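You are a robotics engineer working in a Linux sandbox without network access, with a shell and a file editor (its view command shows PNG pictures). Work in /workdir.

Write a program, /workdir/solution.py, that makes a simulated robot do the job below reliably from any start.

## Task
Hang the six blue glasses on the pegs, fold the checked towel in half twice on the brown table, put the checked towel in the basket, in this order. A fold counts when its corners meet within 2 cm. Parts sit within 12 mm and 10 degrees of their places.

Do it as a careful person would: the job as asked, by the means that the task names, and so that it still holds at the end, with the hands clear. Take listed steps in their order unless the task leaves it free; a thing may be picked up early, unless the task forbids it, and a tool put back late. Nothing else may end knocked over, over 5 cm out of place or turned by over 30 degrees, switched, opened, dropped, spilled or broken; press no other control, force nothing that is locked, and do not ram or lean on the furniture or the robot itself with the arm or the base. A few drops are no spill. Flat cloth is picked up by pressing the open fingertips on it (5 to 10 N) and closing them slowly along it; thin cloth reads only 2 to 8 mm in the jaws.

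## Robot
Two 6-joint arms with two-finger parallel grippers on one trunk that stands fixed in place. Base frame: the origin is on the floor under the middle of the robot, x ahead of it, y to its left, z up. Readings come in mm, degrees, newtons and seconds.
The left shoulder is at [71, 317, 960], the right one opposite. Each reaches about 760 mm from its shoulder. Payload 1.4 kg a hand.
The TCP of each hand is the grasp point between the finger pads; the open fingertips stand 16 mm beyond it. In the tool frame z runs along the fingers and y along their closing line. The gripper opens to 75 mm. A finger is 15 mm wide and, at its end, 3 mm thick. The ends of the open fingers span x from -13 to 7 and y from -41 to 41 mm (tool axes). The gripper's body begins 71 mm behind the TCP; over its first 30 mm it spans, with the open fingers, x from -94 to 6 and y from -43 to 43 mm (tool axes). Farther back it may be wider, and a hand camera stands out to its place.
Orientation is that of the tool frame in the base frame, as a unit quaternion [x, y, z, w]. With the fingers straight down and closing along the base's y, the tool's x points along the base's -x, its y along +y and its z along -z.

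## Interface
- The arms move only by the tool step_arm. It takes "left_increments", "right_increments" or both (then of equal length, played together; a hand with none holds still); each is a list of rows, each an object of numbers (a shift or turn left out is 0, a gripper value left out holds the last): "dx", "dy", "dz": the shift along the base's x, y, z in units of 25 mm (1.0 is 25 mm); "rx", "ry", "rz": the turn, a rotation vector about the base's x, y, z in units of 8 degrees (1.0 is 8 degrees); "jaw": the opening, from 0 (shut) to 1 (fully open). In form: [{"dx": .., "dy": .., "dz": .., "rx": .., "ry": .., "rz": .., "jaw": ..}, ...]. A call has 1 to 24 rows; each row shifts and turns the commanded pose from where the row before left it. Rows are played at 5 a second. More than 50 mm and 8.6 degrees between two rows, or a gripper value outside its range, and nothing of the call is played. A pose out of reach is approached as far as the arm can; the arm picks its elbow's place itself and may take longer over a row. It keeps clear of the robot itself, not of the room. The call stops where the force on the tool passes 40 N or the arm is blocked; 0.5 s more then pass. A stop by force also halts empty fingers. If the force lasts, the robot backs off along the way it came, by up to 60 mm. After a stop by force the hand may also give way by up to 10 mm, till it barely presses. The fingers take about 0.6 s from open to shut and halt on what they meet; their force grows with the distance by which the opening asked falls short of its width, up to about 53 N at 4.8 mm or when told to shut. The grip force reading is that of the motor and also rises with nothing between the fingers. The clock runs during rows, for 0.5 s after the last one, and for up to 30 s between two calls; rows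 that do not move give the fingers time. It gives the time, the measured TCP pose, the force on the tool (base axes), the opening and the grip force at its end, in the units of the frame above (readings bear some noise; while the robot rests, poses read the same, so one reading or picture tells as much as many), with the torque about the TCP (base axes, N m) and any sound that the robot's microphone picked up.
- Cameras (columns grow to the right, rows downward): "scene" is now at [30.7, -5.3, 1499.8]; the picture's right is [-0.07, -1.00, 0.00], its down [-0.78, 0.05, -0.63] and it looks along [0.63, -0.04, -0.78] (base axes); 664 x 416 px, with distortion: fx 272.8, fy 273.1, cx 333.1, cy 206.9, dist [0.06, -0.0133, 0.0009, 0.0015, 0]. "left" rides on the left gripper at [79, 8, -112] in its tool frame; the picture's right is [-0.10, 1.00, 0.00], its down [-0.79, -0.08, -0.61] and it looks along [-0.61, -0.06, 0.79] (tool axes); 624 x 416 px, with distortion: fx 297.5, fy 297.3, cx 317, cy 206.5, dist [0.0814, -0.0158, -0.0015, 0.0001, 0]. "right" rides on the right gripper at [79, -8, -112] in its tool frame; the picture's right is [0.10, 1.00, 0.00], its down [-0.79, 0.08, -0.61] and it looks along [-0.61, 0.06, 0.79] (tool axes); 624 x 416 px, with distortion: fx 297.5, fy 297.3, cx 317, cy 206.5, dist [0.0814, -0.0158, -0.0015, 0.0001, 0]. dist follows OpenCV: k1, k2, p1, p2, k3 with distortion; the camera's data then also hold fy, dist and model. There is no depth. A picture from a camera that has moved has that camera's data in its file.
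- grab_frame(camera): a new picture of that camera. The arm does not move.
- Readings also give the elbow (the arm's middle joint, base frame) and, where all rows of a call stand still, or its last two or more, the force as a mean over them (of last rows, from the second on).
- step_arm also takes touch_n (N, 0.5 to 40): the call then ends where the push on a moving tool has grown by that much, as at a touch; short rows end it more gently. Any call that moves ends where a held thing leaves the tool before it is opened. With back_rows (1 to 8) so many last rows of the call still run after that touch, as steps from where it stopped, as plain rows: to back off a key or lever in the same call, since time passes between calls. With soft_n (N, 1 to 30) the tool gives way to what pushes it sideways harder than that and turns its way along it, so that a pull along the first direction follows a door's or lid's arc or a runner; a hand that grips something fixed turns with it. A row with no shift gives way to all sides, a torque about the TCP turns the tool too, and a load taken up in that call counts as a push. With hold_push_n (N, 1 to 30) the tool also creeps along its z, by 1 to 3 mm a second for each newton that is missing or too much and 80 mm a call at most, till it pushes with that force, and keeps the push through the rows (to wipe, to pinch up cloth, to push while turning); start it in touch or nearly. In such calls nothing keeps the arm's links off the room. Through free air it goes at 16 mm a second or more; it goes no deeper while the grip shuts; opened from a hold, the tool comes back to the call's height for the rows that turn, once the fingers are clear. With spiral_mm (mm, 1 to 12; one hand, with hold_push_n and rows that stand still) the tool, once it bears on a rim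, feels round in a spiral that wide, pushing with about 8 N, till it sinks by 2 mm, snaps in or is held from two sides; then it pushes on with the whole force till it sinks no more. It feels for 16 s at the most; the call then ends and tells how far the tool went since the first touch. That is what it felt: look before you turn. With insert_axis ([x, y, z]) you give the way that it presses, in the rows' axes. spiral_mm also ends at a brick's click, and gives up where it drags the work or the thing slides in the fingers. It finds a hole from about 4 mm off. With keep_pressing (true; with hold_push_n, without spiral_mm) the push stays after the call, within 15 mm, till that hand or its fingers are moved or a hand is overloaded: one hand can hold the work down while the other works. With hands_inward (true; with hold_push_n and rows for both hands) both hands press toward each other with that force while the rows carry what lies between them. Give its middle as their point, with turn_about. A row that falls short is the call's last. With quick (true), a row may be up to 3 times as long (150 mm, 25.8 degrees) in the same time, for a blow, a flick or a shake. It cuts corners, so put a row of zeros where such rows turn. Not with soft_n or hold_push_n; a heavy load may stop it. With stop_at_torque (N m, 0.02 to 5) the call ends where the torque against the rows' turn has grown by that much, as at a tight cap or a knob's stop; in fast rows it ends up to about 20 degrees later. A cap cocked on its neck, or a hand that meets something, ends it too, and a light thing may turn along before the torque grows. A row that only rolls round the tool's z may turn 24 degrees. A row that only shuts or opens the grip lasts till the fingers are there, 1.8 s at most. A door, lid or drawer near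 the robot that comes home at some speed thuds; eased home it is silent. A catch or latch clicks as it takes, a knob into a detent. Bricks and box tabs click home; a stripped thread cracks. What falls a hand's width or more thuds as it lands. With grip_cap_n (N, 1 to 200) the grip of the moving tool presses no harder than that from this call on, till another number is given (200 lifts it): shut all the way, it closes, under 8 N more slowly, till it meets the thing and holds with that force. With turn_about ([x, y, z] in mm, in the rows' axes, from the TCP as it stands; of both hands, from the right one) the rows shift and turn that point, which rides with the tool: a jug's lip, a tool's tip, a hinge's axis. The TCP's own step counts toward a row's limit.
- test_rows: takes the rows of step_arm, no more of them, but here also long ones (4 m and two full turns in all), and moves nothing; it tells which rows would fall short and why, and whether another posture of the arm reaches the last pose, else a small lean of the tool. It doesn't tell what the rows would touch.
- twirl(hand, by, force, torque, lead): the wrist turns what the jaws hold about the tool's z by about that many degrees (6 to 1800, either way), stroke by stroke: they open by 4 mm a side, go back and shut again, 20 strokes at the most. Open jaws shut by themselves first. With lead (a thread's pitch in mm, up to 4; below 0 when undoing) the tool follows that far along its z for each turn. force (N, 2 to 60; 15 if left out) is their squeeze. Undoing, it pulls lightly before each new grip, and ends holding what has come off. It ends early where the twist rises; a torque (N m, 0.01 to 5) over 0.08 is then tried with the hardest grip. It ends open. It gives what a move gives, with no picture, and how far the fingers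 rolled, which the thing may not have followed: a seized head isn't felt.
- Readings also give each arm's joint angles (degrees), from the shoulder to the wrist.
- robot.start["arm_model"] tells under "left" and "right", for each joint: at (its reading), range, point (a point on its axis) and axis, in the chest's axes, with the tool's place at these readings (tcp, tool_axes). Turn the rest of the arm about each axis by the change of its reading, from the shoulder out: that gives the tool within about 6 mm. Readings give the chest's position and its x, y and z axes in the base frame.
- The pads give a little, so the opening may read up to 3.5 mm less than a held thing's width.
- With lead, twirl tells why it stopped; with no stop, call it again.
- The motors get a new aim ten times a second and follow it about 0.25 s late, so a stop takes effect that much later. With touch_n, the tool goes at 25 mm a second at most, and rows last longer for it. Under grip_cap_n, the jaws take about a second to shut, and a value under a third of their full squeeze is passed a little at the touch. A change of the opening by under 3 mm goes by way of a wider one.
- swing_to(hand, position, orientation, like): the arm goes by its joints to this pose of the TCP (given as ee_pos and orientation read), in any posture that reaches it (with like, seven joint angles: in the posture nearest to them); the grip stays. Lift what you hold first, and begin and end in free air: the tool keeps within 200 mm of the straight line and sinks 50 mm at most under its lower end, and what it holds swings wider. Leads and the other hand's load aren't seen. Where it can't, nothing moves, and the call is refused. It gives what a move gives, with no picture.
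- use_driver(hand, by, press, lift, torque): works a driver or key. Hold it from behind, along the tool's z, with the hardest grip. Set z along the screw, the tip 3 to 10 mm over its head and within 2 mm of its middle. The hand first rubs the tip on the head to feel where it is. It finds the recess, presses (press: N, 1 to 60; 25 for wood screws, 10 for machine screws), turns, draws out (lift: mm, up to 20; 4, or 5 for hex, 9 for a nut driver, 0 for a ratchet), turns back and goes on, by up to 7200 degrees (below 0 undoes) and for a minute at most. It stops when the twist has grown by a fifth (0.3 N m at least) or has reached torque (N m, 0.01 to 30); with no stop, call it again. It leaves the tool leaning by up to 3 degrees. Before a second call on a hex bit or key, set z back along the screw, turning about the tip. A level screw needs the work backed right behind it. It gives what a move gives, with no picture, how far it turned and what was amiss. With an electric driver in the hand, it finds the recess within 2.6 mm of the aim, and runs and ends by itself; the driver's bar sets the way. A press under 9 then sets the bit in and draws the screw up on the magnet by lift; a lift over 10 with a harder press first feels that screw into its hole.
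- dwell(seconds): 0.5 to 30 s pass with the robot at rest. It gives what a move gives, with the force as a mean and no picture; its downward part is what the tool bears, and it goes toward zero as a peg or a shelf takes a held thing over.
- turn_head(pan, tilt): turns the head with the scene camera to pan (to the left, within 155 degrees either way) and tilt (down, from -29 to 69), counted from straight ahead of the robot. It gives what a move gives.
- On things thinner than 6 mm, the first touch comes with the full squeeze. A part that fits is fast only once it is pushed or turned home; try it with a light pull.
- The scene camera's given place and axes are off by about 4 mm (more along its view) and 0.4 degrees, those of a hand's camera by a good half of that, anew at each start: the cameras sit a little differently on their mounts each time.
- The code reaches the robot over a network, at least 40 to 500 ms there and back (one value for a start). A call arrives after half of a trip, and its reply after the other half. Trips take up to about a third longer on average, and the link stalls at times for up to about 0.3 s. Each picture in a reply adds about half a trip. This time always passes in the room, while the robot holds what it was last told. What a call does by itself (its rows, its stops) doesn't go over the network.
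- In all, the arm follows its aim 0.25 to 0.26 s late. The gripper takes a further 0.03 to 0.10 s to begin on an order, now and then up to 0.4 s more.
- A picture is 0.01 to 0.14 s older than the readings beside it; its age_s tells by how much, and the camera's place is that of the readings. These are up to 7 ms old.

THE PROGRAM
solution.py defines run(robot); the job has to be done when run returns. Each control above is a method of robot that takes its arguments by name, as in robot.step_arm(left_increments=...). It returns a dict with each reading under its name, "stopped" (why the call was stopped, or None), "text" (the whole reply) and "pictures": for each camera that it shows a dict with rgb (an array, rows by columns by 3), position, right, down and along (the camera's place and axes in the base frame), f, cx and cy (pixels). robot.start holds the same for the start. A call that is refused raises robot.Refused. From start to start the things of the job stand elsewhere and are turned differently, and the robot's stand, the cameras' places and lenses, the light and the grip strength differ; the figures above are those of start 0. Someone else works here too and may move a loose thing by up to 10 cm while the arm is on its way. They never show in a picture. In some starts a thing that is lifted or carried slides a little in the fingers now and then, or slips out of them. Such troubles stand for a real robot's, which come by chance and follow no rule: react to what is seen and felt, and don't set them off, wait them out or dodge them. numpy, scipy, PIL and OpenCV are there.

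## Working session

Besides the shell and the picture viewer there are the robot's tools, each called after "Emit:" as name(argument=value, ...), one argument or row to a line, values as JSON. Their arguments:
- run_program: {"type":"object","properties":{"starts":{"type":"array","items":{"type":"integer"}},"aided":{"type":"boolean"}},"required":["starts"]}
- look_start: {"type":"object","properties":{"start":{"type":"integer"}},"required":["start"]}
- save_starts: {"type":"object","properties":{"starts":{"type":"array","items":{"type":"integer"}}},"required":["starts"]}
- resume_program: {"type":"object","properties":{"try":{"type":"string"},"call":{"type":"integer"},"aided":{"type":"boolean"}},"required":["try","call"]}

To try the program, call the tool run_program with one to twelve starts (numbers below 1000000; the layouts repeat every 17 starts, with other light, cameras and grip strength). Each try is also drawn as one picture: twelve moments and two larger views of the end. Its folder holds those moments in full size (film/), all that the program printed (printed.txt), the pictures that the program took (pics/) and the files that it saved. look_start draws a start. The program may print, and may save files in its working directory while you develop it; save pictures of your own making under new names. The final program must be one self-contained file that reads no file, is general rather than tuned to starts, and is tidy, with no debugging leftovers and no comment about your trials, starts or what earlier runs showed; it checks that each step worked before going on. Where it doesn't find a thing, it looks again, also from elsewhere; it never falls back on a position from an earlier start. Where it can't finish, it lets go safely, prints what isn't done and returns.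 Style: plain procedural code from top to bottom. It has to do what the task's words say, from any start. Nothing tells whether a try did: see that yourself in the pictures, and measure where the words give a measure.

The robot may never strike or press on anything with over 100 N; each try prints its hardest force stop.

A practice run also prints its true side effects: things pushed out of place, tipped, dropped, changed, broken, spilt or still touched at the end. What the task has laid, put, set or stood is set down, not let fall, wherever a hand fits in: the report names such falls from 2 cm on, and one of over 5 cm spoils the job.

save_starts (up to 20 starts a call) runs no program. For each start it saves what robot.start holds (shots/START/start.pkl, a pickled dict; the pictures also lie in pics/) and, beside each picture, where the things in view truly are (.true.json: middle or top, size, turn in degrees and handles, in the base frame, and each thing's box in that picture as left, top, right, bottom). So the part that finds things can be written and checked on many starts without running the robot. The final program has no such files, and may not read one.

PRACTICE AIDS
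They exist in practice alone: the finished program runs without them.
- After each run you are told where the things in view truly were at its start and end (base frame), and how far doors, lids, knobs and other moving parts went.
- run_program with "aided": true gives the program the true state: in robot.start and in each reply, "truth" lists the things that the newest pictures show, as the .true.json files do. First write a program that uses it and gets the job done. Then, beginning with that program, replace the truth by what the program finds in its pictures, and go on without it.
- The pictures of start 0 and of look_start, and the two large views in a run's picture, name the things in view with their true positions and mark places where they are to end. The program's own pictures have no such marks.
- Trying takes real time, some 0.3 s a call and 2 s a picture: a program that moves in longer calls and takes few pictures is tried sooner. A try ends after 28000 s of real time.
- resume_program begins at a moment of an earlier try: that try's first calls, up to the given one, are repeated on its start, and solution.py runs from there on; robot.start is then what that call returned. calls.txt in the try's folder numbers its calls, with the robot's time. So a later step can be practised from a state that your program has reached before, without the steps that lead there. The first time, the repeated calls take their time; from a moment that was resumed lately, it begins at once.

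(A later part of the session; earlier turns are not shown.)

```bash
cd /workdir/dev; grep -c "NO SMOOTH" ../runs/036_*/log.txt | tr '\n' ' '; echo; cat parts/p1_arm.py
```

```text
../runs/036_start175/log.txt:0 ../runs/036_start176/log.txt:0 ../runs/036_start177/log.txt:0 ../runs/036_start178/log.txt:0 ../runs/036_start179/log.txt:0 ../runs/036_start180/log.txt:0 ../runs/036_start181/log.txt:0 ../runs/036_start182/log.txt:0 ../runs/036_start183/log.txt:0 ../runs/036_start184/log.txt:0 ../runs/036_start185/log.txt:0 ../runs/036_start186/log.txt:0 
"""Hang six glasses on their pegs, spread and fold the towel twice, lay it in the basket.

Lengths are in mm and angles in degrees, in the robot's base frame.
A pose is a pair (place of the fingertips, rotation matrix of the tool).
"""
import itertools
from contextlib import suppress
from types import SimpleNamespace

import cv2
import numpy as np
from scipy import ndimage as ndi
from scipy.optimize import minimize
from scipy.spatial.transform import Rotation

HANDS = ("left", "right")
OTHER = {"left": "right", "right": "left"}
SIDES = {"left": 1, "right": -1}
TABLE = 750.0
UP = np.array([0.0, 0.0, 1.0])
TIP = np.array([5.0, 0.0, 16.0])                            # fingertips in the tool frame
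CAMERA = np.array([80.0, 0.0, -135.0])                      # a hand's camera, from the fingertips
TRUNK = (192.0, 892.0)                                      # x and z within which a camera meets the trunk
FULL_JAW = 75.0
POSTURE = np.array([0.0, 30.0, 88.0, 38.0, 90.0, 0.0])      # usual joint angles at work
ELBOW_BEND = 31.0                                           # a straighter arm reads false forces
FRICTION = np.array([0.22, 1.0, 1.0, 0.98, 0.76, 0.85])     # how far each joint trails its aim
DROOP = np.array([0.0, -0.1, 0.2, 0.15, 0.1, 0.05])         # where it rests without friction
STIFFNESS = np.array([80.0, 80.0, 80.0, 10.0, 10.0, 10.0])  # N m per radian

bot = SimpleNamespace()


class Trouble(Exception):
    """A step cannot be finished."""


class Miss(Exception):
    """One attempt at a step went wrong; another may work."""


# ---------------------------------------------------------------- geometry

def unit(v):
    return np.asarray(v, float) / (np.linalg.norm(v) + 1e-12)


def dist(a, b):
    return float(np.linalg.norm(np.asarray(a, float) - b))


def at(xy, z):
    return np.array([xy[0], xy[1], z], float)


def heading(v):
    return float(np.degrees(np.arctan2(v[1], v[0])))


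def toward(angle):
    return np.array([np.cos(np.radians(angle)), np.sin(np.radians(angle))])


def wrap(angle, period=360.0):
    return (angle + period / 2) % period - period / 2


def turn(vector):
    """Rotation matrix of a rotation vector given in degrees."""
    return cv2.Rodrigues(np.radians(np.asarray(vector, float)))[0]


def turn_between(a, b):
    """Rotation vector, in degrees, that takes the axes a to the axes b."""
    return np.degrees(Rotation.from_matrix(b @ a.T).as_rotvec())


def tool(azimuth, tilt, roll=0.0):
    """Fingers that lean from straight down by tilt, toward azimuth."""
    return turn([0, 0, azimuth]) @ turn([0, 180 - tilt, 0]) @ turn([0, 0, roll])


# ---------------------------------------------------------------- kinematics

def read_arm_model(start, hand):
    model = start["arm_model"][hand]
    chest, axes = np.array(start["chest position"]), np.array(start["chest axes"]).T
    used = [i for i, (low, high) in enumerate(model["range"]) if high > low]
    tool_axes = Rotation.from_matrix(axes @ np.array(model["tool_axes"]).T).as_matrix()
    return SimpleNamespace(
        used=used, zero=np.array(model["at"])[used], range=np.array(model["range"])[used].T,
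        points=np.array(model["point"])[used] @ axes.T + chest,
        axes=np.array([unit(axes @ model["axis"][i]) for i in used]),
        tip=axes @ model["tcp"] + chest + tool_axes @ TIP, tool=tool_axes,
        side=np.zeros(6),       # which way each joint last turned, from -1 to 1
        errors=np.zeros(24))    # offset, gain and play of the joints, error of the camera's mount


def chain(hand, q):
    """Pose at the joint angles q, and a point and the axis of each joint."""
    arm = bot.arm[hand]
    R, shift, points, axes = np.eye(3), np.zeros(3), [], []
    for point, axis, angle in zip(arm.points, arm.axes, q - arm.zero):
        points.append(R @ point + shift)
        axes.append(R @ axis)
        step = turn(axis * angle)
        shift, R = shift + R @ (point - step @ point), R @ step
    return R @ arm.tip + shift, R @ arm.tool, np.array(points), np.array(axes)


def forward(hand, q):
    """Pose at the joint angles q, and the joints' Jacobian (per radian)."""
    tip, R, points, axes = chain(hand, q)
    return tip, R, np.c_[np.cross(axes, tip - points), axes].T


def arm_balls(hand, q):
    """Centres and radii of balls that cover an arm, its gripper's body and its camera."""
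    tip, R, points, _ = chain(hand, q)
    spine = [*points[1:5], tip - 135 * R[:, 2]]
    balls = [(a + (b - a) * s, 52) for a, b in zip(spine, spine[1:]) for s in np.linspace(0, 1, 6)]
    balls.append((points[2] + 0.15 * (points[3] - points[2]), 68))
    balls += [(tip + R @ offset, radius) for offset, radius in (
        ((-40, 25, -105), 42), ((-40, -25, -105), 42), ((-5, 0, -50), 28),
        ((40, 0, -150), 22), (CAMERA, 26))]
    return np.array([np.r_[centre, radius] for centre, radius in balls])


def true_joints(q, side, errors):
    """The angles at which the joints truly stand when they read q."""
    return q + errors[:6] + errors[6:12] * (q - POSTURE) / 50 - errors[12:18] * side


def read_joints(angles, side, errors):
    """What the joints read when they truly stand at these angles."""
    return POSTURE + (angles - true_joints(POSTURE, side, errors)) / (1 + errors[6:12] / 50)


def bearing(hand, p):
    return heading(np.asarray(p)[:2] - bot.arm[hand].points[0, :2])


def inverse(hand, pose, q=None, margin=3.0):
    """True joint angles for a pose, and by how much they fall short of it."""
    arm = bot.arm[hand]
    if q is None:
        q = np.r_[bearing(hand, pose[0]) * arm.axes[0, 2], POSTURE[1:]]
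    low, high = true_joints(arm.range + [[margin], [-margin]], 0, arm.errors)
    low[2] = ELBOW_BEND + 1.5 * margin
    weight = np.array([1, 1, 1, 150, 150, 150.0])
    for _ in range(40):
        p, R, J = forward(hand, q)
        miss = weight * np.r_[pose[0] - p, np.radians(turn_between(R, pose[1]))]
        if np.linalg.norm(miss) < 0.1:
            break
        J = J * weight[:, None]
        step = np.degrees(np.linalg.solve(J.T @ J + 50 * np.eye(6), J.T @ miss))
        stuck = ((q <= low) & (step < 0)) | ((q >= high) & (step > 0))
        if stuck.any():
            J[:, stuck] = 0
            step = np.degrees(np.linalg.solve(J.T @ J + 50 * np.eye(6), J.T @ miss))
        if np.abs(step).max() < 0.005:
            break
        q = np.clip(q + step * min(1.0, 20 / np.abs(step).max()), low, high)
    return q, float(np.linalg.norm(miss))


def reaches(hand, pose, margin=6.0):
    camera = pose[0] + pose[1] @ CAMERA
    if dist(camera[:2], bot.arm[hand].points[0, :2]) < 104 or (camera[0] < TRUNK[0] and camera[2] < TRUNK[1]):
        return False
    return inverse(hand, pose, margin=margin)[1] < 1


def leaned(hand, p, R):
    """The pose at p with the axes R, leaned outward or inward no more than the arm needs."""
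    across = np.cross(at(toward(bearing(hand, p)), 0), UP)
    poses = [(np.asarray(p, float), turn(across * lean) @ R) for lean in
             [*range(0, 80, 5), -8, -16, -24, -32]]
    return next((pose for pose in poses if reaches(hand, pose)), poses[9])


def arms_gap(goals):
    """The gap between the two arms at these joint angles; an arm without any stays where it is."""
    a, b = (arm_balls(hand, goals.get(hand, bot.arm[hand].goal)) for hand in HANDS)
    return (np.linalg.norm(a[:, None, :3] - b[:, :3], axis=2) - a[:, 3:] - b[:, 3]).min()


def clearance(poses):
    return arms_gap({hand: inverse(hand, pose)[0] for hand, pose in poses.items()})


def joints(hand):
    return np.array(bot.now[hand + "_joint angles"], float)[bot.arm[hand].used]


def angles(hand):
    return true_joints(joints(hand), bot.arm[hand].side, bot.arm[hand].errors)


def where(hand):
    """The true pose of a hand."""
    return forward(hand, angles(hand))[:2]


def width(hand):
    return bot.now[hand + "_width"]


# ---------------------------------------------------------------- motion

def connect(robot):
    bot.robot, bot.now = robot, robot.start
    bot.arm = {hand: read_arm_model(robot.start, hand) for hand in HANDS}
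    bot.head_error = np.zeros(6)
    bot.balance = {}
    for hand in HANDS:
        restart_aim(hand, joints(hand), False)


def restart_aim(hand, sent, unsure):
    """Take the place where a hand stands as its aim; sent is what its motors were last told."""
    arm = bot.arm[hand]
    arm.sent, arm.unsure, arm.goal = sent, unsure, angles(hand)
    arm.aim, arm.push = where(hand), np.zeros(3)


def send(targets, jaws=None, **options):
    """Play joint targets, one a row, as the shifts and turns that step_arm takes."""
    count = max(len(qs) for qs in targets.values())
    for first in range(0, count, 24):
        rows = {}
        for hand, qs in targets.items():
            arm = bot.arm[hand]
            poses = [forward(hand, q)[:2] for q in [arm.sent] + qs[first:first + 24]]
            arm.sent = qs[first:first + 24][-1]
            rows[hand + "_increments"] = []
            for i, ((p0, R0), (p1, R1)) in enumerate(zip(poses, poses[1:])):
                change = np.r_[(p1 - R1 @ TIP - p0 + R0 @ TIP) / 25, turn_between(R0, R1) / 8]
                row = dict(zip(("dx", "dy", "dz", "rx", "ry", "rz"), change.tolist()))
                if jaws and hand in jaws:
                    row["jaw"] = float(np.broadcast_to(jaws[hand], count)[first + i]) / FULL_JAW
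                rows[hand + "_increments"].append(row)
        try:
            bot.now = bot.robot.step_arm(**rows, **options)
            dbg_call(targets)  #DBG
            fault = bot.now["stopped"] or ("out of reach" in bot.now["text"] and "an arm fell short of its pose")
        except bot.robot.Refused as refusal:
            fault = f"a move was refused: {refusal}"
        if fault:
            for hand in targets:
                restart_aim(hand, joints(hand), True)
            raise Miss(fault)


def spring(hand, q, force):
    """How far the aim of the soft joints must lie beyond q to press with this force."""
    return np.degrees(forward(hand, q)[2][:3].T @ force / 1000 / STIFFNESS)


def fit_rows(targets, jaws):
    """Put rows between those that shift or turn more than a row may."""
    count = len(next(iter(targets.values())))
    parts = np.ones(count, int)
    for hand, qs in targets.items():
        poses = [forward(hand, q)[:2] for q in [bot.arm[hand].sent] + qs]
        for i, ((p0, R0), (p1, R1)) in enumerate(zip(poses, poses[1:])):
            size = max(dist(p0, p1) / 45, np.linalg.norm(turn_between(R0, R1)) / 8.2)
            parts[i] = max(parts[i], int(size) + 1)
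    for hand, qs in targets.items():
        before = [bot.arm[hand].sent] + qs
        targets[hand] = [a + (b - a) * (k + 1) / n
                         for a, b, n in zip(before, qs, parts) for k in range(n)]
    return targets, {hand: np.repeat(np.broadcast_to(jaw, count), parts)
                     for hand, jaw in (jaws or {}).items()}


def follow(paths, jaws=None, push=None, **options):
    """Lead the hands along lists of poses, with the joints' friction made up for."""
    goals = {hand: list(itertools.accumulate(path, lambda q, pose: inverse(hand, pose, q)[0], initial=bot.arm[hand].goal))
             for hand, path in paths.items()}
    gaps = [arms_gap(dict(zip(goals, row))) for row in zip(*goals.values())]
    dbg_follow(paths, goals, gaps)  #DBG
    if min(gaps) < min(4, gaps[0] - 3):
        raise Miss("the arms would touch each other")
    targets = {}
    for hand, path in paths.items():
        arm = bot.arm[hand]
        force = np.zeros(3) if push is None else np.asarray(push[hand], float)
        targets[hand] = []
        for row, q in enumerate(goals[hand][1:], 1):
            arm.side = np.clip(arm.side + (q - arm.goal) / 0.3, -1, 1)
            share = min(1.0, row / min(3, len(path)))
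            sent = (read_joints(q, arm.side, arm.errors) + FRICTION * arm.side - DROOP
                    + spring(hand, q, arm.push + (force - arm.push) * share))
            targets[hand].append(np.clip(sent, arm.range[0] + 2.5, arm.range[1] - 2.5))
            arm.goal = q
        arm.aim, arm.push = path[-1], force
    send(*fit_rows(targets, jaws), **options)


def blend(a, b, share):
    return a[0] + (b[0] - a[0]) * share, turn(turn_between(a[1], b[1]) * share) @ a[1]


def travel(routes, step=35.0, jaws=None, rest=0, **options):
    """Move the hands together in straight legs through poses; step is the mm a row."""
    paths = {hand: [] for hand in routes}
    for leg in range(len(next(iter(routes.values())))):
        ends = {hand: (paths[hand][-1] if leg else bot.arm[hand].aim, route[leg])
                for hand, route in routes.items()}
        count = int(max(max(dist(a[0], b[0]) / step,
                            np.linalg.norm(turn_between(a[1], b[1])) / 6.5)
                        for a, b in ends.values())) + 1
        for hand, (a, b) in ends.items():
            paths[hand] += [blend(a, b, (i + 1) / count) for i in range(count)]
    follow({hand: path + path[-1:] * rest for hand, path in paths.items()}, jaws, **options)


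def go(hand, *route, jaw=None, **options):
    travel({hand: route}, jaws=None if jaw is None else {hand: jaw}, **options)


def raised(pose, by):
    return pose[0] + UP * by, pose[1]


def settle(hands, within=2.5, tries=2):
    """Nudge the joints that keep the hands off their aim."""
    for _ in range(tries):
        targets = {}
        for hand in hands:
            arm = bot.arm[hand]
            p, R, J = forward(hand, angles(hand))
            if dist(p, arm.aim[0]) < within and np.linalg.norm(turn_between(R, arm.aim[1])) < within:
                continue
            miss, held = arm.goal - angles(hand), arm.sent + DROOP - joints(hand)
            onward = miss * arm.side > 0.5 * np.abs(miss)
            effect = np.radians(np.abs(miss)) * np.maximum(np.linalg.norm(J[:3], axis=0), 80)
            off = effect > np.where(onward, 0.8, 1.4)
            arm.side = np.where(off, np.sign(miss), arm.side)
            lead = np.where(onward, held, 0.8 * FRICTION * arm.side)
            sent = read_joints(arm.goal, arm.side, arm.errors) + lead - DROOP
            targets[hand] = [np.where(off, sent, arm.sent)] * 3
        if not targets:
            return
        send(*fit_rows(targets, None))


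def set_jaws(jaws, rows=3):
    """Move the fingers evenly to these openings while the arms keep their aim and push."""
    steps = {hand: np.r_[np.clip(np.linspace(width(hand), jaw, rows + 1)[1:], 0, FULL_JAW), jaw]
             for hand, jaw in jaws.items()}
    # Rows that stand quite still would each wait for the fingers, so the wrist rolls a little.
    rolls = [np.r_[0, 0, 0, 0, 0, 0.3 * ((rows - row) % 2 if row < rows else 0)] for row in range(1, rows + 2)]
    send({hand: [bot.arm[hand].sent + roll for roll in rolls] for hand in jaws}, steps)


def lag(hand):
    """How far a hand stands from its aim."""
    return where(hand)[0] - bot.arm[hand].aim[0]
```

```bash
cd /workdir/dev; cat parts/p2_cam.py
```

```text
# ---------------------------------------------------------------- cameras

TABLE_HUE = np.array([0.41, -0.43])     # log(red / green), log(blue / green) of the lit table


def look(camera):
    """A new picture, with the joint readings it was taken at."""
    view = dict(bot.robot.grab_frame(camera=camera)["pictures"][camera], name=camera)
    view["read"] = (np.array(view["position"], float),
                    Rotation.from_matrix([view["right"], view["down"], view["along"]]).as_matrix())
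    view["joints"] = {hand: joints(hand) for hand in HANDS}
    view["sides"] = {hand: bot.arm[hand].side for hand in HANDS}
    view["widths"] = {hand: width(hand) for hand in HANDS}
    add_colours(view)
    return correct(view)


def add_colours(view):
    """Log colour ratios u and v, balanced so that the table has its known hue."""
    rgb = cv2.GaussianBlur(view["rgb"].astype(np.float32), (0, 0), 0.8)
    log = np.log(rgb + 8)
    hue = np.dstack([log[..., 0] - log[..., 1], log[..., 2] - log[..., 1]])
    bright = rgb[::3, ::3, 0] > 60
    samples, earlier = hue[::3, ::3][bright], bot.balance.setdefault(view["name"], [])
    mode, radii = TABLE_HUE, (0.25, 0.15, 0.08, 0.06)
    if len(earlier) > 4:
        mode, radii = np.median(earlier, axis=0)[:2], (0.06, 0.06)
    for radius in radii:
        near = np.linalg.norm(samples - mode, axis=1) < radius
        if near.sum() > 100:
            mode = np.median(samples[near], axis=0)
    level = np.median(rgb[::3, ::3, 0][bright][near]) if near.sum() > 100 else 140.0
    if near.sum() > 2500 or not earlier:
        earlier.append([*mode, level])
    else:
        *mode, level = np.median(earlier, axis=0)
    hue += (TABLE_HUE - mode).astype(np.float32)
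    view.update(u=hue[..., 0], v=hue[..., 1], light=rgb / level)


def corrected(view, errors):
    """Place and axes of a camera, given the errors of its arm and of its mount."""
    place, axes = view["read"]
    place, axes = place + errors[-6:-3] @ axes, turn(errors[-3:]) @ axes
    if view["name"] in HANDS:
        hand = view["name"]
        q, side = view["joints"][hand], view["sides"][hand]
        (p0, R0, _), (p1, R1, _) = forward(hand, q), forward(hand, true_joints(q, side, errors))
        place, axes = p1 + R1 @ R0.T @ (place - p0), axes @ R0 @ R1.T
    return place, axes


def correct(view):
    arm = bot.arm.get(view["name"])
    view["place"], view["axes"] = corrected(view, arm.errors if arm else bot.head_error)
    return view


def project(view, points):
    """Pixels of points; those far outside the view get a pixel outside the picture."""
    X = (np.asarray(points, float) - view["place"]) @ view["axes"].T
    depth = np.maximum(X[..., 2], 1e-6)
    x, y = X[..., 0] / depth, X[..., 1] / depth
    outside = np.hypot(x, y) > 1.8
    x, y = np.where(outside, -1.8, x), np.where(outside, -1.8, y)
    k1, k2, p1, p2, k3 = view["dist"]
    r2 = np.minimum(x * x + y * y, 3.3)
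    gain = 1 + r2 * (k1 + r2 * (k2 + r2 * k3))
    return np.stack([view["f"] * (x * gain + 2 * p1 * x * y + p2 * (r2 + 2 * x * x)) + view["cx"],
                     view["fy"] * (y * gain + 2 * p2 * x * y + p1 * (r2 + 2 * y * y)) + view["cy"]], -1)


def sight_lines(view, pixels):
    """Directions of pixels in the camera's own axes, scaled to a depth of 1."""
    if not len(pixels):
        return np.zeros((0, 3))
    K = np.array([[view["f"], 0, view["cx"]], [0, view["fy"], view["cy"]], [0, 0, 1.0]])
    flat = cv2.undistortPoints(np.asarray(pixels, float).reshape(-1, 1, 2), K,
                               np.array(view["dist"], float))[:, 0]
    return np.c_[flat, np.ones(len(flat))]


def on_level(place, axes, lines, z):
    rays = lines @ axes
    return place + rays * ((z - place[2]) / np.minimum(rays[:, 2], -1e-3))[:, None]


def robot_mask(view):
    """The pixels that the robot itself may cover."""
    mask = np.zeros(view["u"].shape, np.uint8)
    for hand in HANDS:
        q = true_joints(view["joints"][hand], view["sides"][hand], bot.arm[hand].errors)
        tip, R, _ = forward(hand, q)
        half = view["widths"][hand] / 2
        parts = [[(x, side * (half + y), z) for xs, ys, z in (((-14, 4), (-2, 5), 2), ((-30, 8), (-2, 36), -78))
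                  for x in xs for y in ys] for side in (-1, 1)]
        parts.append(list(itertools.product((-60, 8), (-62, 62), (-95, -72))))
        for part in parts:
            pixels = project(view, tip + np.array(part) @ R.T)
            if pixels.min() > -150:
                cv2.fillConvexPoly(mask, cv2.convexHull(pixels.astype(np.int32)), 1)
        for ball in arm_balls(hand, q) if hand != view["name"] else []:
            reach, pixel = dist(ball[:3], view["place"]), project(view, ball[:3])
            depth = (ball[:3] - view["place"]) @ view["axes"][2]
            if depth > 0.5 * reach:
                cv2.circle(mask, pixel.astype(int).tolist(), int(view["f"] * ball[3] * reach / depth ** 2), 1, -1)
    return mask > 0


def plan_grid(centre, half, cell):
    """Points of a square map seen from above; its rows run along x and its columns along y."""
    steps = np.arange(-half, half + cell / 2, cell)
    return np.dstack(np.meshgrid(centre[0] + steps, centre[1] + steps, indexing="ij"))


def from_above(view, layer, grid, z=TABLE, outside=0.0):
    """A layer of a picture, resampled on a map at the height z."""
    pixels = project(view, np.dstack([grid, np.full(grid.shape[:2], z)])).astype(np.float32)
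    return cv2.remap(layer.astype(np.float32), pixels[..., 0], pixels[..., 1], cv2.INTER_LINEAR,
                     borderValue=outside)


def disc(radius):
    return cv2.getStructuringElement(cv2.MORPH_ELLIPSE, (2 * int(radius) + 1,) * 2)


def grown(mask, cells):
    return cv2.dilate(mask.astype(np.uint8), disc(cells)) > 0


def shrunk(mask, cells):
    return cv2.erode(mask.astype(np.uint8), disc(cells)) > 0


def biggest(mask, weight=None):
    labels, count = ndi.label(mask)
    sizes = ndi.sum(mask if weight is None else weight, labels, np.arange(1, count + 1))
    return labels == 1 + np.argmax(sizes) if count else mask


def map_point(grid, cell_index):
    return grid[0, 0] + np.asarray(cell_index, float) * (grid[1, 1] - grid[0, 0])


# ---------------------------------------------------------------- calibration

def table_spots(view):
    """Sight lines to the light spots of the table cloth."""
    grid = plan_grid((600, 50), 640, 2.0)
    plain = np.hypot(view["u"] - 0.39, 0.7 * (view["v"] + 0.44)) < 0.11
    plain = ndi.binary_erosion(ndi.binary_closing(plain, iterations=2), iterations=3)
    known = (from_above(view, plain, grid) > 0.99).astype(np.float32)
    shade = from_above(view, np.log(view["light"][..., :2].sum(2) + 0.05), grid) * known
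    fine, coarse = (cv2.GaussianBlur(shade, (0, 0), s) / (cv2.GaussianBlur(known, (0, 0), s) + 1e-3)
                    for s in (2.2, 8))
    spots = (fine - coarse) * known
    peaks = (spots == ndi.maximum_filter(spots, 13)) & (spots > 0.035)
    peaks &= ndi.distance_transform_edt(known) > 5
    found = []
    for i, j in np.argwhere(peaks[6:-6, 6:-6]):
        patch = np.maximum(spots[i:i + 13, j:j + 13] - 0.5 * spots[i + 6, j + 6], 0)
        point = at(map_point(grid, np.array(ndi.center_of_mass(patch)) + (i, j)), TABLE)
        if unit(view["place"] - point)[2] > 0.3:
            found.append(point)
    return sight_lines(view, project(view, found) if found else [])


def pair_spots(place, axes, lines, marks, within):
    """Pairs (spot of a hand's picture, spot of the scene picture) that lie in the same direction."""
    rays, wanted = lines @ axes, marks - place
    cosine = (rays / np.linalg.norm(rays, axis=1)[:, None]) @ (
        wanted / np.linalg.norm(wanted, axis=1)[:, None]).T
    angle = np.degrees(np.arccos(np.minimum(cosine.max(1), 1)))
    return np.flatnonzero(angle < within), cosine.argmax(1)[angle < within], angle


def first_offsets(hand, views, marks):
    """Joint offsets that give the twist of the tool at which most spots agree."""
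    frames = [forward(hand, view["joints"][hand]) for view in views]

    def agreement(twist):
        total = 0.0
        for view, (tip, R, _) in zip(views, frames):
            spin = turn(R @ twist)
            angle = pair_spots(tip + spin @ (view["read"][0] - tip), view["read"][1] @ spin.T,
                               view["spots"], marks, 0)[2]
            total += np.exp(-(angle / 1.8) ** 2).sum()
        return total - 0.01 * np.dot(twist, twist)

    twist = max(itertools.product(np.arange(-7.5, 8, 1.5), repeat=3), key=agreement)
    J = np.vstack([J / [[8], [8], [8], [0.02], [0.02], [0.02]] for _, _, J in frames])
    wanted = np.concatenate([np.r_[0, 0, 0, R @ twist / 0.02] for _, R, _ in frames])
    return np.linalg.lstsq(J, wanted, rcond=None)[0]


def slopes(function, x, step=0.02):
    """Value of a function and its Jacobian."""
    value = function(x)
    return value, np.array([(function(x + dx) - value) / step for dx in step * np.eye(len(x))]).T


def calibrate(scene, views, tolerance):
    """Find the errors of both arms and of the cameras from spots that two cameras both see."""
    for view in [scene] + views:
        if "spots" not in view:
            view["spots"] = table_spots(view)
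    views = [view for view in views if len(view["spots"]) > 1]
    marks = on_level(*scene["read"], scene["spots"], TABLE)
    spread = np.r_[1, 3, 3, 3, 2, 2, [0.8] * 6, 0.15, 0.1, 0.1, 0.3, 0.3, 0.3, [1.5] * 3, [0.2] * 3]
    usual = np.r_[np.zeros(12), 0.1, 0, 0, 0.2, 0.3, 0.1, np.zeros(6)]
    spread, usual = np.r_[spread, spread, 3, 3, 5, [0.35] * 3], np.r_[usual, usual, np.zeros(6)]
    x = usual.copy()
    for k, hand in enumerate(HANDS):
        own = [view for view in views if view["name"] == hand]
        if len(own) < 3 or len(marks) < 6:
            return False
        x[24 * k:24 * k + 6] = first_offsets(hand, own, marks)

    for within in (3.5, 3.0, 2.5, 2.0, 2.0, 1.6, 1.6):
        normal, pull = np.diag(spread ** -2.0), (usual - x) / spread ** 2
        left_over = {hand: [] for hand in HANDS}
        marks = on_level(*corrected(scene, x[48:]), scene["spots"], TABLE)
        for view in views:
            hand = view["name"]
            used = np.r_[24 * HANDS.index(hand) + np.arange(24), 48:54]
            own, other, _ = pair_spots(*corrected(view, x[used[:24]]), view["spots"], marks, within)

            def misses(errors):
                place, axes = corrected(view, errors[:24])
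                X = (on_level(*corrected(scene, errors[24:]), scene["spots"][other], TABLE) - place) @ axes.T
                q = view["joints"][hand]
                tip = forward(hand, true_joints(q, 0, errors))[0] - forward(hand, q)[0]
                return np.r_[(X - view["spots"][own] * X[:, 2:])[:, :2].ravel(), tip / 10]

            miss, J = slopes(misses, x[used])
            slack = J[:, :6] * 0.15
            weight = np.linalg.inv(np.diag(4 + miss ** 2) + slack @ slack.T)
            normal[np.ix_(used, used)] += J.T @ weight @ J
            pull[used] -= J.T @ weight @ miss
            left_over[hand] += list(np.abs(miss[:-3]))
        x += np.linalg.solve(normal, pull)
    dbg("calib", [(len(m) // 2, round(float(np.median(m)), 2)) for m in left_over.values()], sum(len(v["spots"]) for v in views), len(marks), "\n", x[:24], "\n", x[24:48], x[48:])  #DBG
    for k, hand in enumerate(HANDS):
        bot.arm[hand].errors = x[24 * k:24 * k + 24]
        bot.arm[hand].goal, bot.arm[hand].aim = angles(hand), where(hand)
    bot.head_error = x[48:]
    return all(len(miss) >= 36 and np.median(miss) < tolerance for miss in left_over.values())


def ready_pose(hand):
    """Where a hand waits, clear of the table and of the scene camera's view."""
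    return np.array([250.0, 430.0 * SIDES[hand], 1000.0]), tool(30 * SIDES[hand], 25)


def swing_home(hand):
    """Go to the waiting place by the joints, which also makes the motors' aim known again."""
    arm = bot.arm[hand]
    q = read_joints(inverse(hand, ready_pose(hand))[0], 0, arm.errors)
    tip, R, _ = forward(hand, q)
    like = np.zeros(7)
    like[arm.used] = q
    try:
        bot.now = bot.robot.swing_to(hand=hand, position=(tip - R @ TIP).tolist(), like=like.tolist(),
                                     orientation=Rotation.from_matrix(R).as_quat().tolist())
    except bot.robot.Refused:
        dbg("swing refused")  #DBG
        return
    restart_aim(hand, q, bool(bot.now["stopped"]))
    dbg("swing"); dbg_call([hand])  #DBG


def park(hands=HANDS):
    """Rise, and take the hands back to their waiting places."""
    routes = {}
    for hand in hands:
        p, R = bot.arm[hand].aim
        if dist(p, ready_pose(hand)[0]) > 8 or bot.arm[hand].unsure:
            routes[hand] = [leaned(hand, at(p, max(p[2], 890)), R), ready_pose(hand)]
    try:
        if routes:
            travel(routes, step=44, rest=1)
    except Miss:
        for hand in routes:
            bot.arm[hand].unsure = True
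    for hand in 2 * list(hands):
        if bot.arm[hand].unsure:
            swing_home(hand)


def survey():
    """Look at the table from many postures, and calibrate the arms and the cameras with it."""
    travel({hand: [ready_pose(hand)] for hand in HANDS}, step=44)
    bot.now = bot.robot.turn_head(pan=6, tilt=52)
    bot.first_scene, bot.views = look("scene"), []
    stops = [(400, 430, 950, 12, 0, 0), (450, 330, 910, 22, 12, 15), (390, 200, 950, 14, -12, -18),
             (470, 60, 920, 30, 10, 20), (380, -20, 905, 16, 25, -5), (420, 120, 905, 24, -10, 0),
             (500, 400, 930, 40, 0, -15), (400, 300, 905, 6, 14, 12)]
    for again in (0, 1):
        for x, y, z, tilt, yaw, roll in stops:
            places = {"left": np.array([x + 30 * again, y, z]),
                      "right": np.array([x + 30 * again, y - 370, z])}
            travel({hand: [(p, tool(bearing(hand, p) + yaw, tilt + 6 * again + 10 * (p[1] > 0 and hand == "right"), roll))]
                    for hand, p in places.items()}, step=44, rest=2)
            bot.views += [look(hand) for hand in HANDS]
        if calibrate(bot.first_scene, bot.views, 2.2 + again):
            return
    raise Trouble("the cameras do not agree on where the table is")
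```

```bash
cd /workdir/dev; cat parts/p3_glass.py
```

```text
# ---------------------------------------------------------------- seeing the glasses and the stand

GLASS = ((28.4, 0.0), (25.45, 47.5), (22.5, 95.0))      # radius at each height, rim down
PEG = ((21.7, 0.0), (15.0, 64.0), (11.0, 69.0))
PLATE = TABLE + 6
RING = np.array([at(toward(angle), 0) for angle in range(0, 360, 15)])


def solid(foot, profile, axes=np.eye(3)):
    return foot + np.vstack([RING * radius + UP * height for radius, height in profile]) @ axes.T


def on_stand(stand, points):
    """Points given in the axes of the stand (x, y, turn), in the base frame."""
    return at(stand, PLATE) + np.array(points, float) @ turn([0, 0, stand[2]]).T


def pegs(stand):
    return on_stand(stand, list(itertools.product((-36.25, 36.25), (-72, 0, 72), [0])))


def stand_solids(stand):
    plate = on_stand(stand, list(itertools.product((-69.5, 69.5), np.linspace(-110, 110, 4), (-6, 0))))
    return [plate] + [solid(peg, PEG) for peg in pegs(stand)]


def paint(view, solids):
    """The pixels that these convex solids cover."""
    mask = np.zeros(view["u"].shape, np.uint8)
    for points in solids:
        X = (points - view["place"]) @ view["axes"].T
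        points = points[np.hypot(X[:, 0], X[:, 1]) < 1.8 * X[:, 2]]
        if len(points) > 5:
            hull = cv2.convexHull(project(view, points).astype(np.float32))[:, 0]
            out = hull - hull.mean(0)
            hull -= 0.5 * out / (np.linalg.norm(out, axis=1)[:, None] + 1e-6)
            cv2.fillConvexPoly(mask, np.round(hull * 16).astype(np.int32), 1, shift=4)
    return mask


def evidence(view):
    """For each pixel, from -1 to 1, whether it shows a blue glass and whether the red stand."""
    u, v, free = view["u"], view["v"], ~robot_mask(view)
    blue = np.clip((v - u - 0.12) / 0.2, -1, 1)
    blue = np.where(view["light"][..., 2] > 0.25, blue, np.minimum(blue, -0.3))
    red = np.clip(np.minimum(u - 0.55, u + v - 0.28) / 0.12, -1, 1)
    return (blue * free).astype(np.float32), (red * (free & ~grown(blue > 0, 2))).astype(np.float32)


def fit(view, layer, solids_of, guess, spread):
    """The values near guess whose solids best cover the layer, and their share of agreement."""
    guess, spread = np.array(guess, float), np.array(spread, float)
    size = np.sqrt(paint(view, solids_of(guess)).sum() + 100.0)

    def cost(x):
        mask = paint(view, solids_of(guess + x * spread))
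        return 0.3 * x @ x - cv2.mean(layer, mask)[0] * cv2.countNonZero(mask) / size

    x = np.zeros(len(guess))
    for step in (0.8, -0.3):
        simplex = x + np.vstack([0 * x, step * np.eye(len(x))])
        x = minimize(cost, x, method="Nelder-Mead",
                     options=dict(initial_simplex=simplex, xatol=0.03, fatol=0.05, maxfev=120)).x
    under = layer[paint(view, solids_of(guess + x * spread)) > 0]
    return guess + x * spread, float(under.sum() / (np.abs(under).sum() + 0.15 * len(under) + 20))


def fit_glass(view, blue, guess, others, spread=10):
    """Foot of the glass near guess, and how well it agrees with the picture."""
    layer = np.where(paint(view, [solid(foot, GLASS) for foot in others]) > 0, np.minimum(blue, 0), blue)
    xy, share = fit(view, layer, lambda xy: [solid(at(xy, guess[2]), GLASS)], guess[:2], (spread, spread))
    return at(xy, guess[2]), share


def find_stand(view, red):
    grid = plan_grid((550, 300), 400, 4.0)
    cover = cv2.blur(from_above(view, red, grid, PLATE), (55, 35))
    xy = grid[np.unravel_index(cover.argmax(), cover.shape)]
    guesses = [np.r_[xy, angle] for angle in (0, 60, -60)] + bot.stands[-1:]
    fits = [fit(view, red, stand_solids, guess, (25, 25, 15)) for guess in guesses]
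    return max(fits, key=lambda found: red[paint(view, stand_solids(found[0])) > 0].sum())


def find_glasses(view, blue, known):
    """Feet of all glasses that stand in view, beginning with the known ones."""
    grid, glasses = plan_grid((550, 250), 450, 3.0), list(known)
    while len(glasses) < 6:
        layer = np.where(paint(view, [solid(foot, GLASS) for foot in glasses]) > 0, np.minimum(blue, 0), blue)
        score = sum(cv2.filter2D(from_above(view, layer, grid, TABLE + 4 + height), -1,
                                 disc(radius / 3) / disc(radius / 3).sum()) for radius, height in GLASS)
        for foot in glasses:
            score[np.linalg.norm(grid - foot[:2], axis=2) < 45] = -1
        if score.max() < 0.5:
            break
        glasses.append(at(grid[np.unravel_index(score.argmax(), score.shape)], TABLE + 4))
        for i in 2 * list(range(len(glasses) - 1, len(known) - 1, -1)):
            if dist(glasses[i], glasses[-1]) < 140:
                glasses[i] = fit_glass(view, blue, glasses[i], glasses[:i] + glasses[i + 1:], 20)[0]
    return glasses


def glass_scene(view):
    """The loose glasses and the numbers of the pegs that bear one."""
    blue, red = evidence(view)
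    stand, share = find_stand(view, red)
    if share < 0.3:
        raise Miss("the stand is not to be seen")
    if not bot.stands or np.abs(stand - bot.stands[-1]).max() > 5:
        bot.stands.append(stand)
        bot.stand = None
    places = pegs(stand)
    taken = []
    for i, peg in enumerate(places):
        tops = project(view, solid(peg, ((16, 95), (8, 95), (12, 60)))).round().astype(int)
        under = blue[np.clip(tops[:, 1], 0, len(blue) - 1), np.clip(tops[:, 0], 0, blue.shape[1] - 1)]
        if (under > 0).mean() > 0.85:
            taken.append(i)
    loose = []
    for foot in find_glasses(view, blue, places[taken])[len(taken):]:
        peg = int(np.linalg.norm(places - foot, axis=1).argmin())
        if dist(places[peg], foot) < 30 and peg not in taken:
            taken.append(peg)
        else:
            loose.append(foot)
    dbg("scene: stand", stand, share, "taken", taken, "loose", np.array(loose).tolist() and np.array(loose)[:, :2].round().tolist())  #DBG
    return loose, taken


# ---------------------------------------------------------------- hanging the glasses

HOLD = np.array([-8.0, 0.0, -26.0])     # from the fingertips to where a glass's axis is gripped
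TAPER = 0.124                           # of a glass's width, for each mm of its height
GRIP_HEIGHT = 77.0                      # above the rim
CARRY = 868.0                           # height of a carried rim: above all other glasses
JAW_AT_TRAY, JAW_AT_STAND = 69.0, 61.0


def glass_pose(foot, R):
    return foot + UP * GRIP_HEIGHT - R @ HOLD, R


def hand_gap(pose, opening, posts):
    """The gap between a hand and upright posts (x, y, radius, top)."""
    balls = [(x, side * (opening + thick) / 2, z, thick / 2) for side in (-1, 1) for x in (-14, -2)
             for z, thick in ((0, 3), (-15, 8), (-30, 14), (-50, 23))]
    balls += [(x, y, -100, 16) for x in (-85, -45, -10) for y in (-45, 0, 45)]
    balls = np.array(balls + [(40, 0, -150, 22), (*CAMERA, 26), (0, 0, -150, 45)], float)
    centres, posts = pose[0] + balls[:, :3] @ pose[1].T, np.array(list(posts) + [(0, 0, 2000, TABLE - 20)])
    beside = np.linalg.norm(centres[:, None, :2] - posts[:, :2], axis=2) - posts[:, 2]
    above = centres[:, 2:] - posts[:, 3]
    gaps = np.where((beside > 0) & (above > 0), np.hypot(beside, above), np.maximum(beside, above))
    return (gaps - balls[:, 3:]).min()


def best_axes(foot, tilt, opening, posts):
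    """The roomiest way to hold a glass at foot with this tilt: its merit and the tool's axes."""
    ways = []
    for yaw in (0, -10, 10, -20, 20, -32, 32, -45, 45, -60, 60):
        R = tool(bearing("left", foot) + yaw, tilt)
        ways.append((min(hand_gap(glass_pose(foot, R), opening, posts), 16) - abs(yaw) / 12, R))
    for merit, R in sorted(ways, key=lambda way: -way[0]):
        if all(reaches("left", glass_pose(at(foot, z), R)) for z in (CARRY, foot[2])):
            return merit, R
    return -100.0, None


def plan_carry(loose, taken):
    """Which glass goes on which peg next, and the tool's axes at either end."""
    places, plans = pegs(bot.stand), []
    outer = np.sign(bearing("left", bot.stand))
    peg = max(set(range(6)) - set(taken), key=lambda i: 4 * places[i][0] + outer * places[i][1])

    def posts(glass):
        return ([(*foot[:2], 25, foot[2] + 95) for foot in loose + list(places[taken]) if foot is not glass]
                + [(*places[i][:2], 17, PLATE + 69) for i in range(6) if i != peg])

    tilts = [tilt for tilt in range(5, 66, 5) if best_axes(places[peg], tilt, JAW_AT_STAND, [])[1] is not None]
    for tilt, glass in itertools.product(tilts[:5], loose):
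        room, pick = best_axes(glass, tilt, JAW_AT_TRAY, posts(glass))
        more_room, put = best_axes(places[peg], tilt, JAW_AT_STAND, posts(glass))
        if pick is not None and put is not None:
            merit = min(room, more_room) + (room + more_room) / 4 - abs(tilt - 10) / 5 - glass[0] / 30 + outer * glass[1] / 60
            plans.append((merit, glass, peg, pick, put))
            if merit >= max(plan[0] for plan in plans): best = (room, more_room, tilt, peg, glass)  #DBG
    if not plans:
        raise Trouble("a glass or its peg is out of reach")
    dbg("plan", *best)  #DBG
    return max(plans, key=lambda plan: plan[0])[1:]


def measure_stand():
    """The stand's place as the left hand's own camera sees it."""
    seen, found = bot.stands[-1], []
    azimuth = bearing("left", seen)
    for back, height, tilt in ((135, 905, 28), (75, 895, 38)):
        go("left", leaned("left", at(seen[:2] - back * toward(azimuth), height), tool(azimuth, tilt)),
           jaw=FULL_JAW, step=44, rest=2)
        view = look("left")
        x, share = fit(view, evidence(view)[1], lambda x: [points + UP * x[3] for points in stand_solids(x)],
                       np.r_[seen, 0], (8, 8, 1.5, 3))
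        dbg("stand", x - np.r_[seen, 0], share)  #DBG
        found += [x[:3]] if share > 0.3 else []
    if not found:
        raise Miss("the stand is not where it was")
    return np.mean(found, axis=0)


def glass_slide():
    """How far the held glass has slid down; the fingers close along its taper as it does."""
    if width("left") < 40:
        raise Miss("the glass slipped out of the fingers")
    slid = max(bot.grip - width("left"), 0) / TAPER
    bot.held, bot.grip = bot.held - UP @ where("left")[1] * slid, width("left")
    return slid


def pick_glass(glass, R, others):
    """Look at the glass from close by, grip it and lift it."""
    outward = at(toward(heading(R[:, 1]) - 90), 0)
    go("left", leaned("left", at(glass, 915) - 25 * outward, tool(heading(outward), 12)),
       jaw=JAW_AT_TRAY, step=44, rest=2)
    view = look("left")
    blue = evidence(view)[0]
    others = [fit_glass(view, blue, foot, [glass] + others[:i] + others[i + 1:], 5)[0]
              if dist(foot, glass) < 140 else foot for i, foot in enumerate(others)]
    foot, share = fit_glass(view, blue, glass, others)
    dbg("glass", glass, foot - glass, share)  #DBG
    if share < 0.6 or dist(foot, glass) > 18:
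        raise Miss("the glass is not where it was")
    pose = glass_pose(foot, R)
    go("left", raised(pose, 70), raised(pose, 45), step=25)
    go("left", pose, step=14, rest=2)
    if lag("left")[2] > 10:
        raise Miss("the fingers met something beside the glass")
    settle(["left"], within=7, tries=1)
    set_jaws({"left": 0}, rows=5)
    if not 43 < width("left") < 58:
        raise Miss("the glass is not in the fingers")
    tip, axes = where("left")
    bot.held, bot.grip, bot.taken_from = (foot - tip) @ axes, width("left"), (foot, R)
    go("left", raised(pose, 25), step=10)
    go("left", raised(pose, CARRY - foot[2] + 4), step=25)


def see_held_glass(view, blue, R, others):
    """Where the held glass's foot is, in the tool frame; the glass stood upright at the axes R."""
    tip, axes = where("left")
    seen_through = [(0.98 * radius, height) for radius, height in GLASS]

    def placed(x):
        upright, pitch, across = axes @ R.T, turn(axes[:, 1] * x[3]), axes[:, 1]
        shift = np.cross(across, upright[:, 2]) * x[0] + across * x[1] + upright[:, 2] * x[2]
        return tip + axes @ HOLD + pitch @ axes @ (bot.held - HOLD) + shift, pitch @ upright

    layer = np.where(paint(view, [solid(foot, GLASS) for foot in others]) > 0, np.minimum(blue, 0), blue)
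    x, share = fit(view, layer, lambda x: [solid(placed(x)[0], seen_through, placed(x)[1])],
                   np.zeros(4), (4, 2, 5, 4))
    dbg("held", x, share)  #DBG
    return (placed(x)[0] - tip) @ axes


def lower_glass(place, R):
    """Set the held glass down at a place and leave it. Tells whether it got all the way down."""
    def pose(height):
        return at(place, height) - R @ bot.held, R

    go("left", pose(CARRY), pose(PLATE + 86), step=18, rest=2)
    settle(["left"], within=6, tries=1)
    for height in (PLATE + 45, place[2] - 3):
        go("left", pose(height), step=12, rest=2)
        if lag("left")[2] > 14:
            go("left", pose(CARRY), step=18)
            return False
    set_jaws({"left": JAW_AT_STAND}, rows=4)
    bot.taken_from = None
    go("left", pose(place[2] + 30), step=12)
    go("left", pose(place[2] + 85), step=25)
    return True


def put_glass(peg, R, others):
    """Check the grip and the stand from close by, and let the held glass down over a peg."""
    outward, place = at(toward(heading(R[:, 1]) - 90), 0), pegs(bot.stand)[peg]
    ahead = at(place, CARRY + 4) - 50 * outward - R @ bot.held, R
    go("left", *[leaned("left", *raised(pose, 24)) for pose in (bot.arm["left"].aim, ahead)], ahead, step=28, rest=2)
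    glass_slide()
    view = look("left")
    blue, red = evidence(view)
    bot.held = see_held_glass(view, blue, R, others)
    under = red[paint(view, stand_solids(bot.stand)) > 0]
    dbg("stand agrees", under.sum() / (np.abs(under).sum() + 1500))  #DBG
    return under.sum() > -0.25 * (np.abs(under).sum() + 3000) and lower_glass(place, R)


def hang_one_glass():
    """Hang the next glass. Tells whether all of them hang already."""
    park(["left"])
    loose, taken = glass_scene(look("scene"))
    if len(taken) == 6:
        return True
    if not loose:
        raise Miss("a glass is missing")
    if bot.stand is None:
        bot.stand = measure_stand()
    if bot.tray is None:
        bot.tray = np.r_[np.mean(loose, axis=0)[:2], 0]
    glass, peg, pick, put = plan_carry(loose, taken)
    others = [foot for foot in loose if foot is not glass] + list(pegs(bot.stand)[taken])
    pick_glass(glass, pick, others)
    if glass_slide() > 14 or not put_glass(peg, put, others):
        raise Miss("the glass does not go on its peg")
    return False


def free_left_hand():
    """After a miss: set a glass that is still held back where it stood, and open the fingers."""
    for _ in range(3):
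        if bot.taken_from and width("left") > 40:
            dbg("PUT BACK")  #DBG
            bot.stand = None
            with suppress(Miss):
                lower_glass(*bot.taken_from)
    bot.taken_from = None
    with suppress(Miss):
        set_jaws({"left": JAW_AT_TRAY})


def hang_glasses():
    bot.stands, bot.tray, bot.taken_from = [], None, None
    for _ in range(16):
        try:
            if hang_one_glass():
                return
        except Miss as miss:
            dbg("MISS", miss)  #DBG
            free_left_hand()
    raise Trouble("not all glasses hang on their pegs")
```

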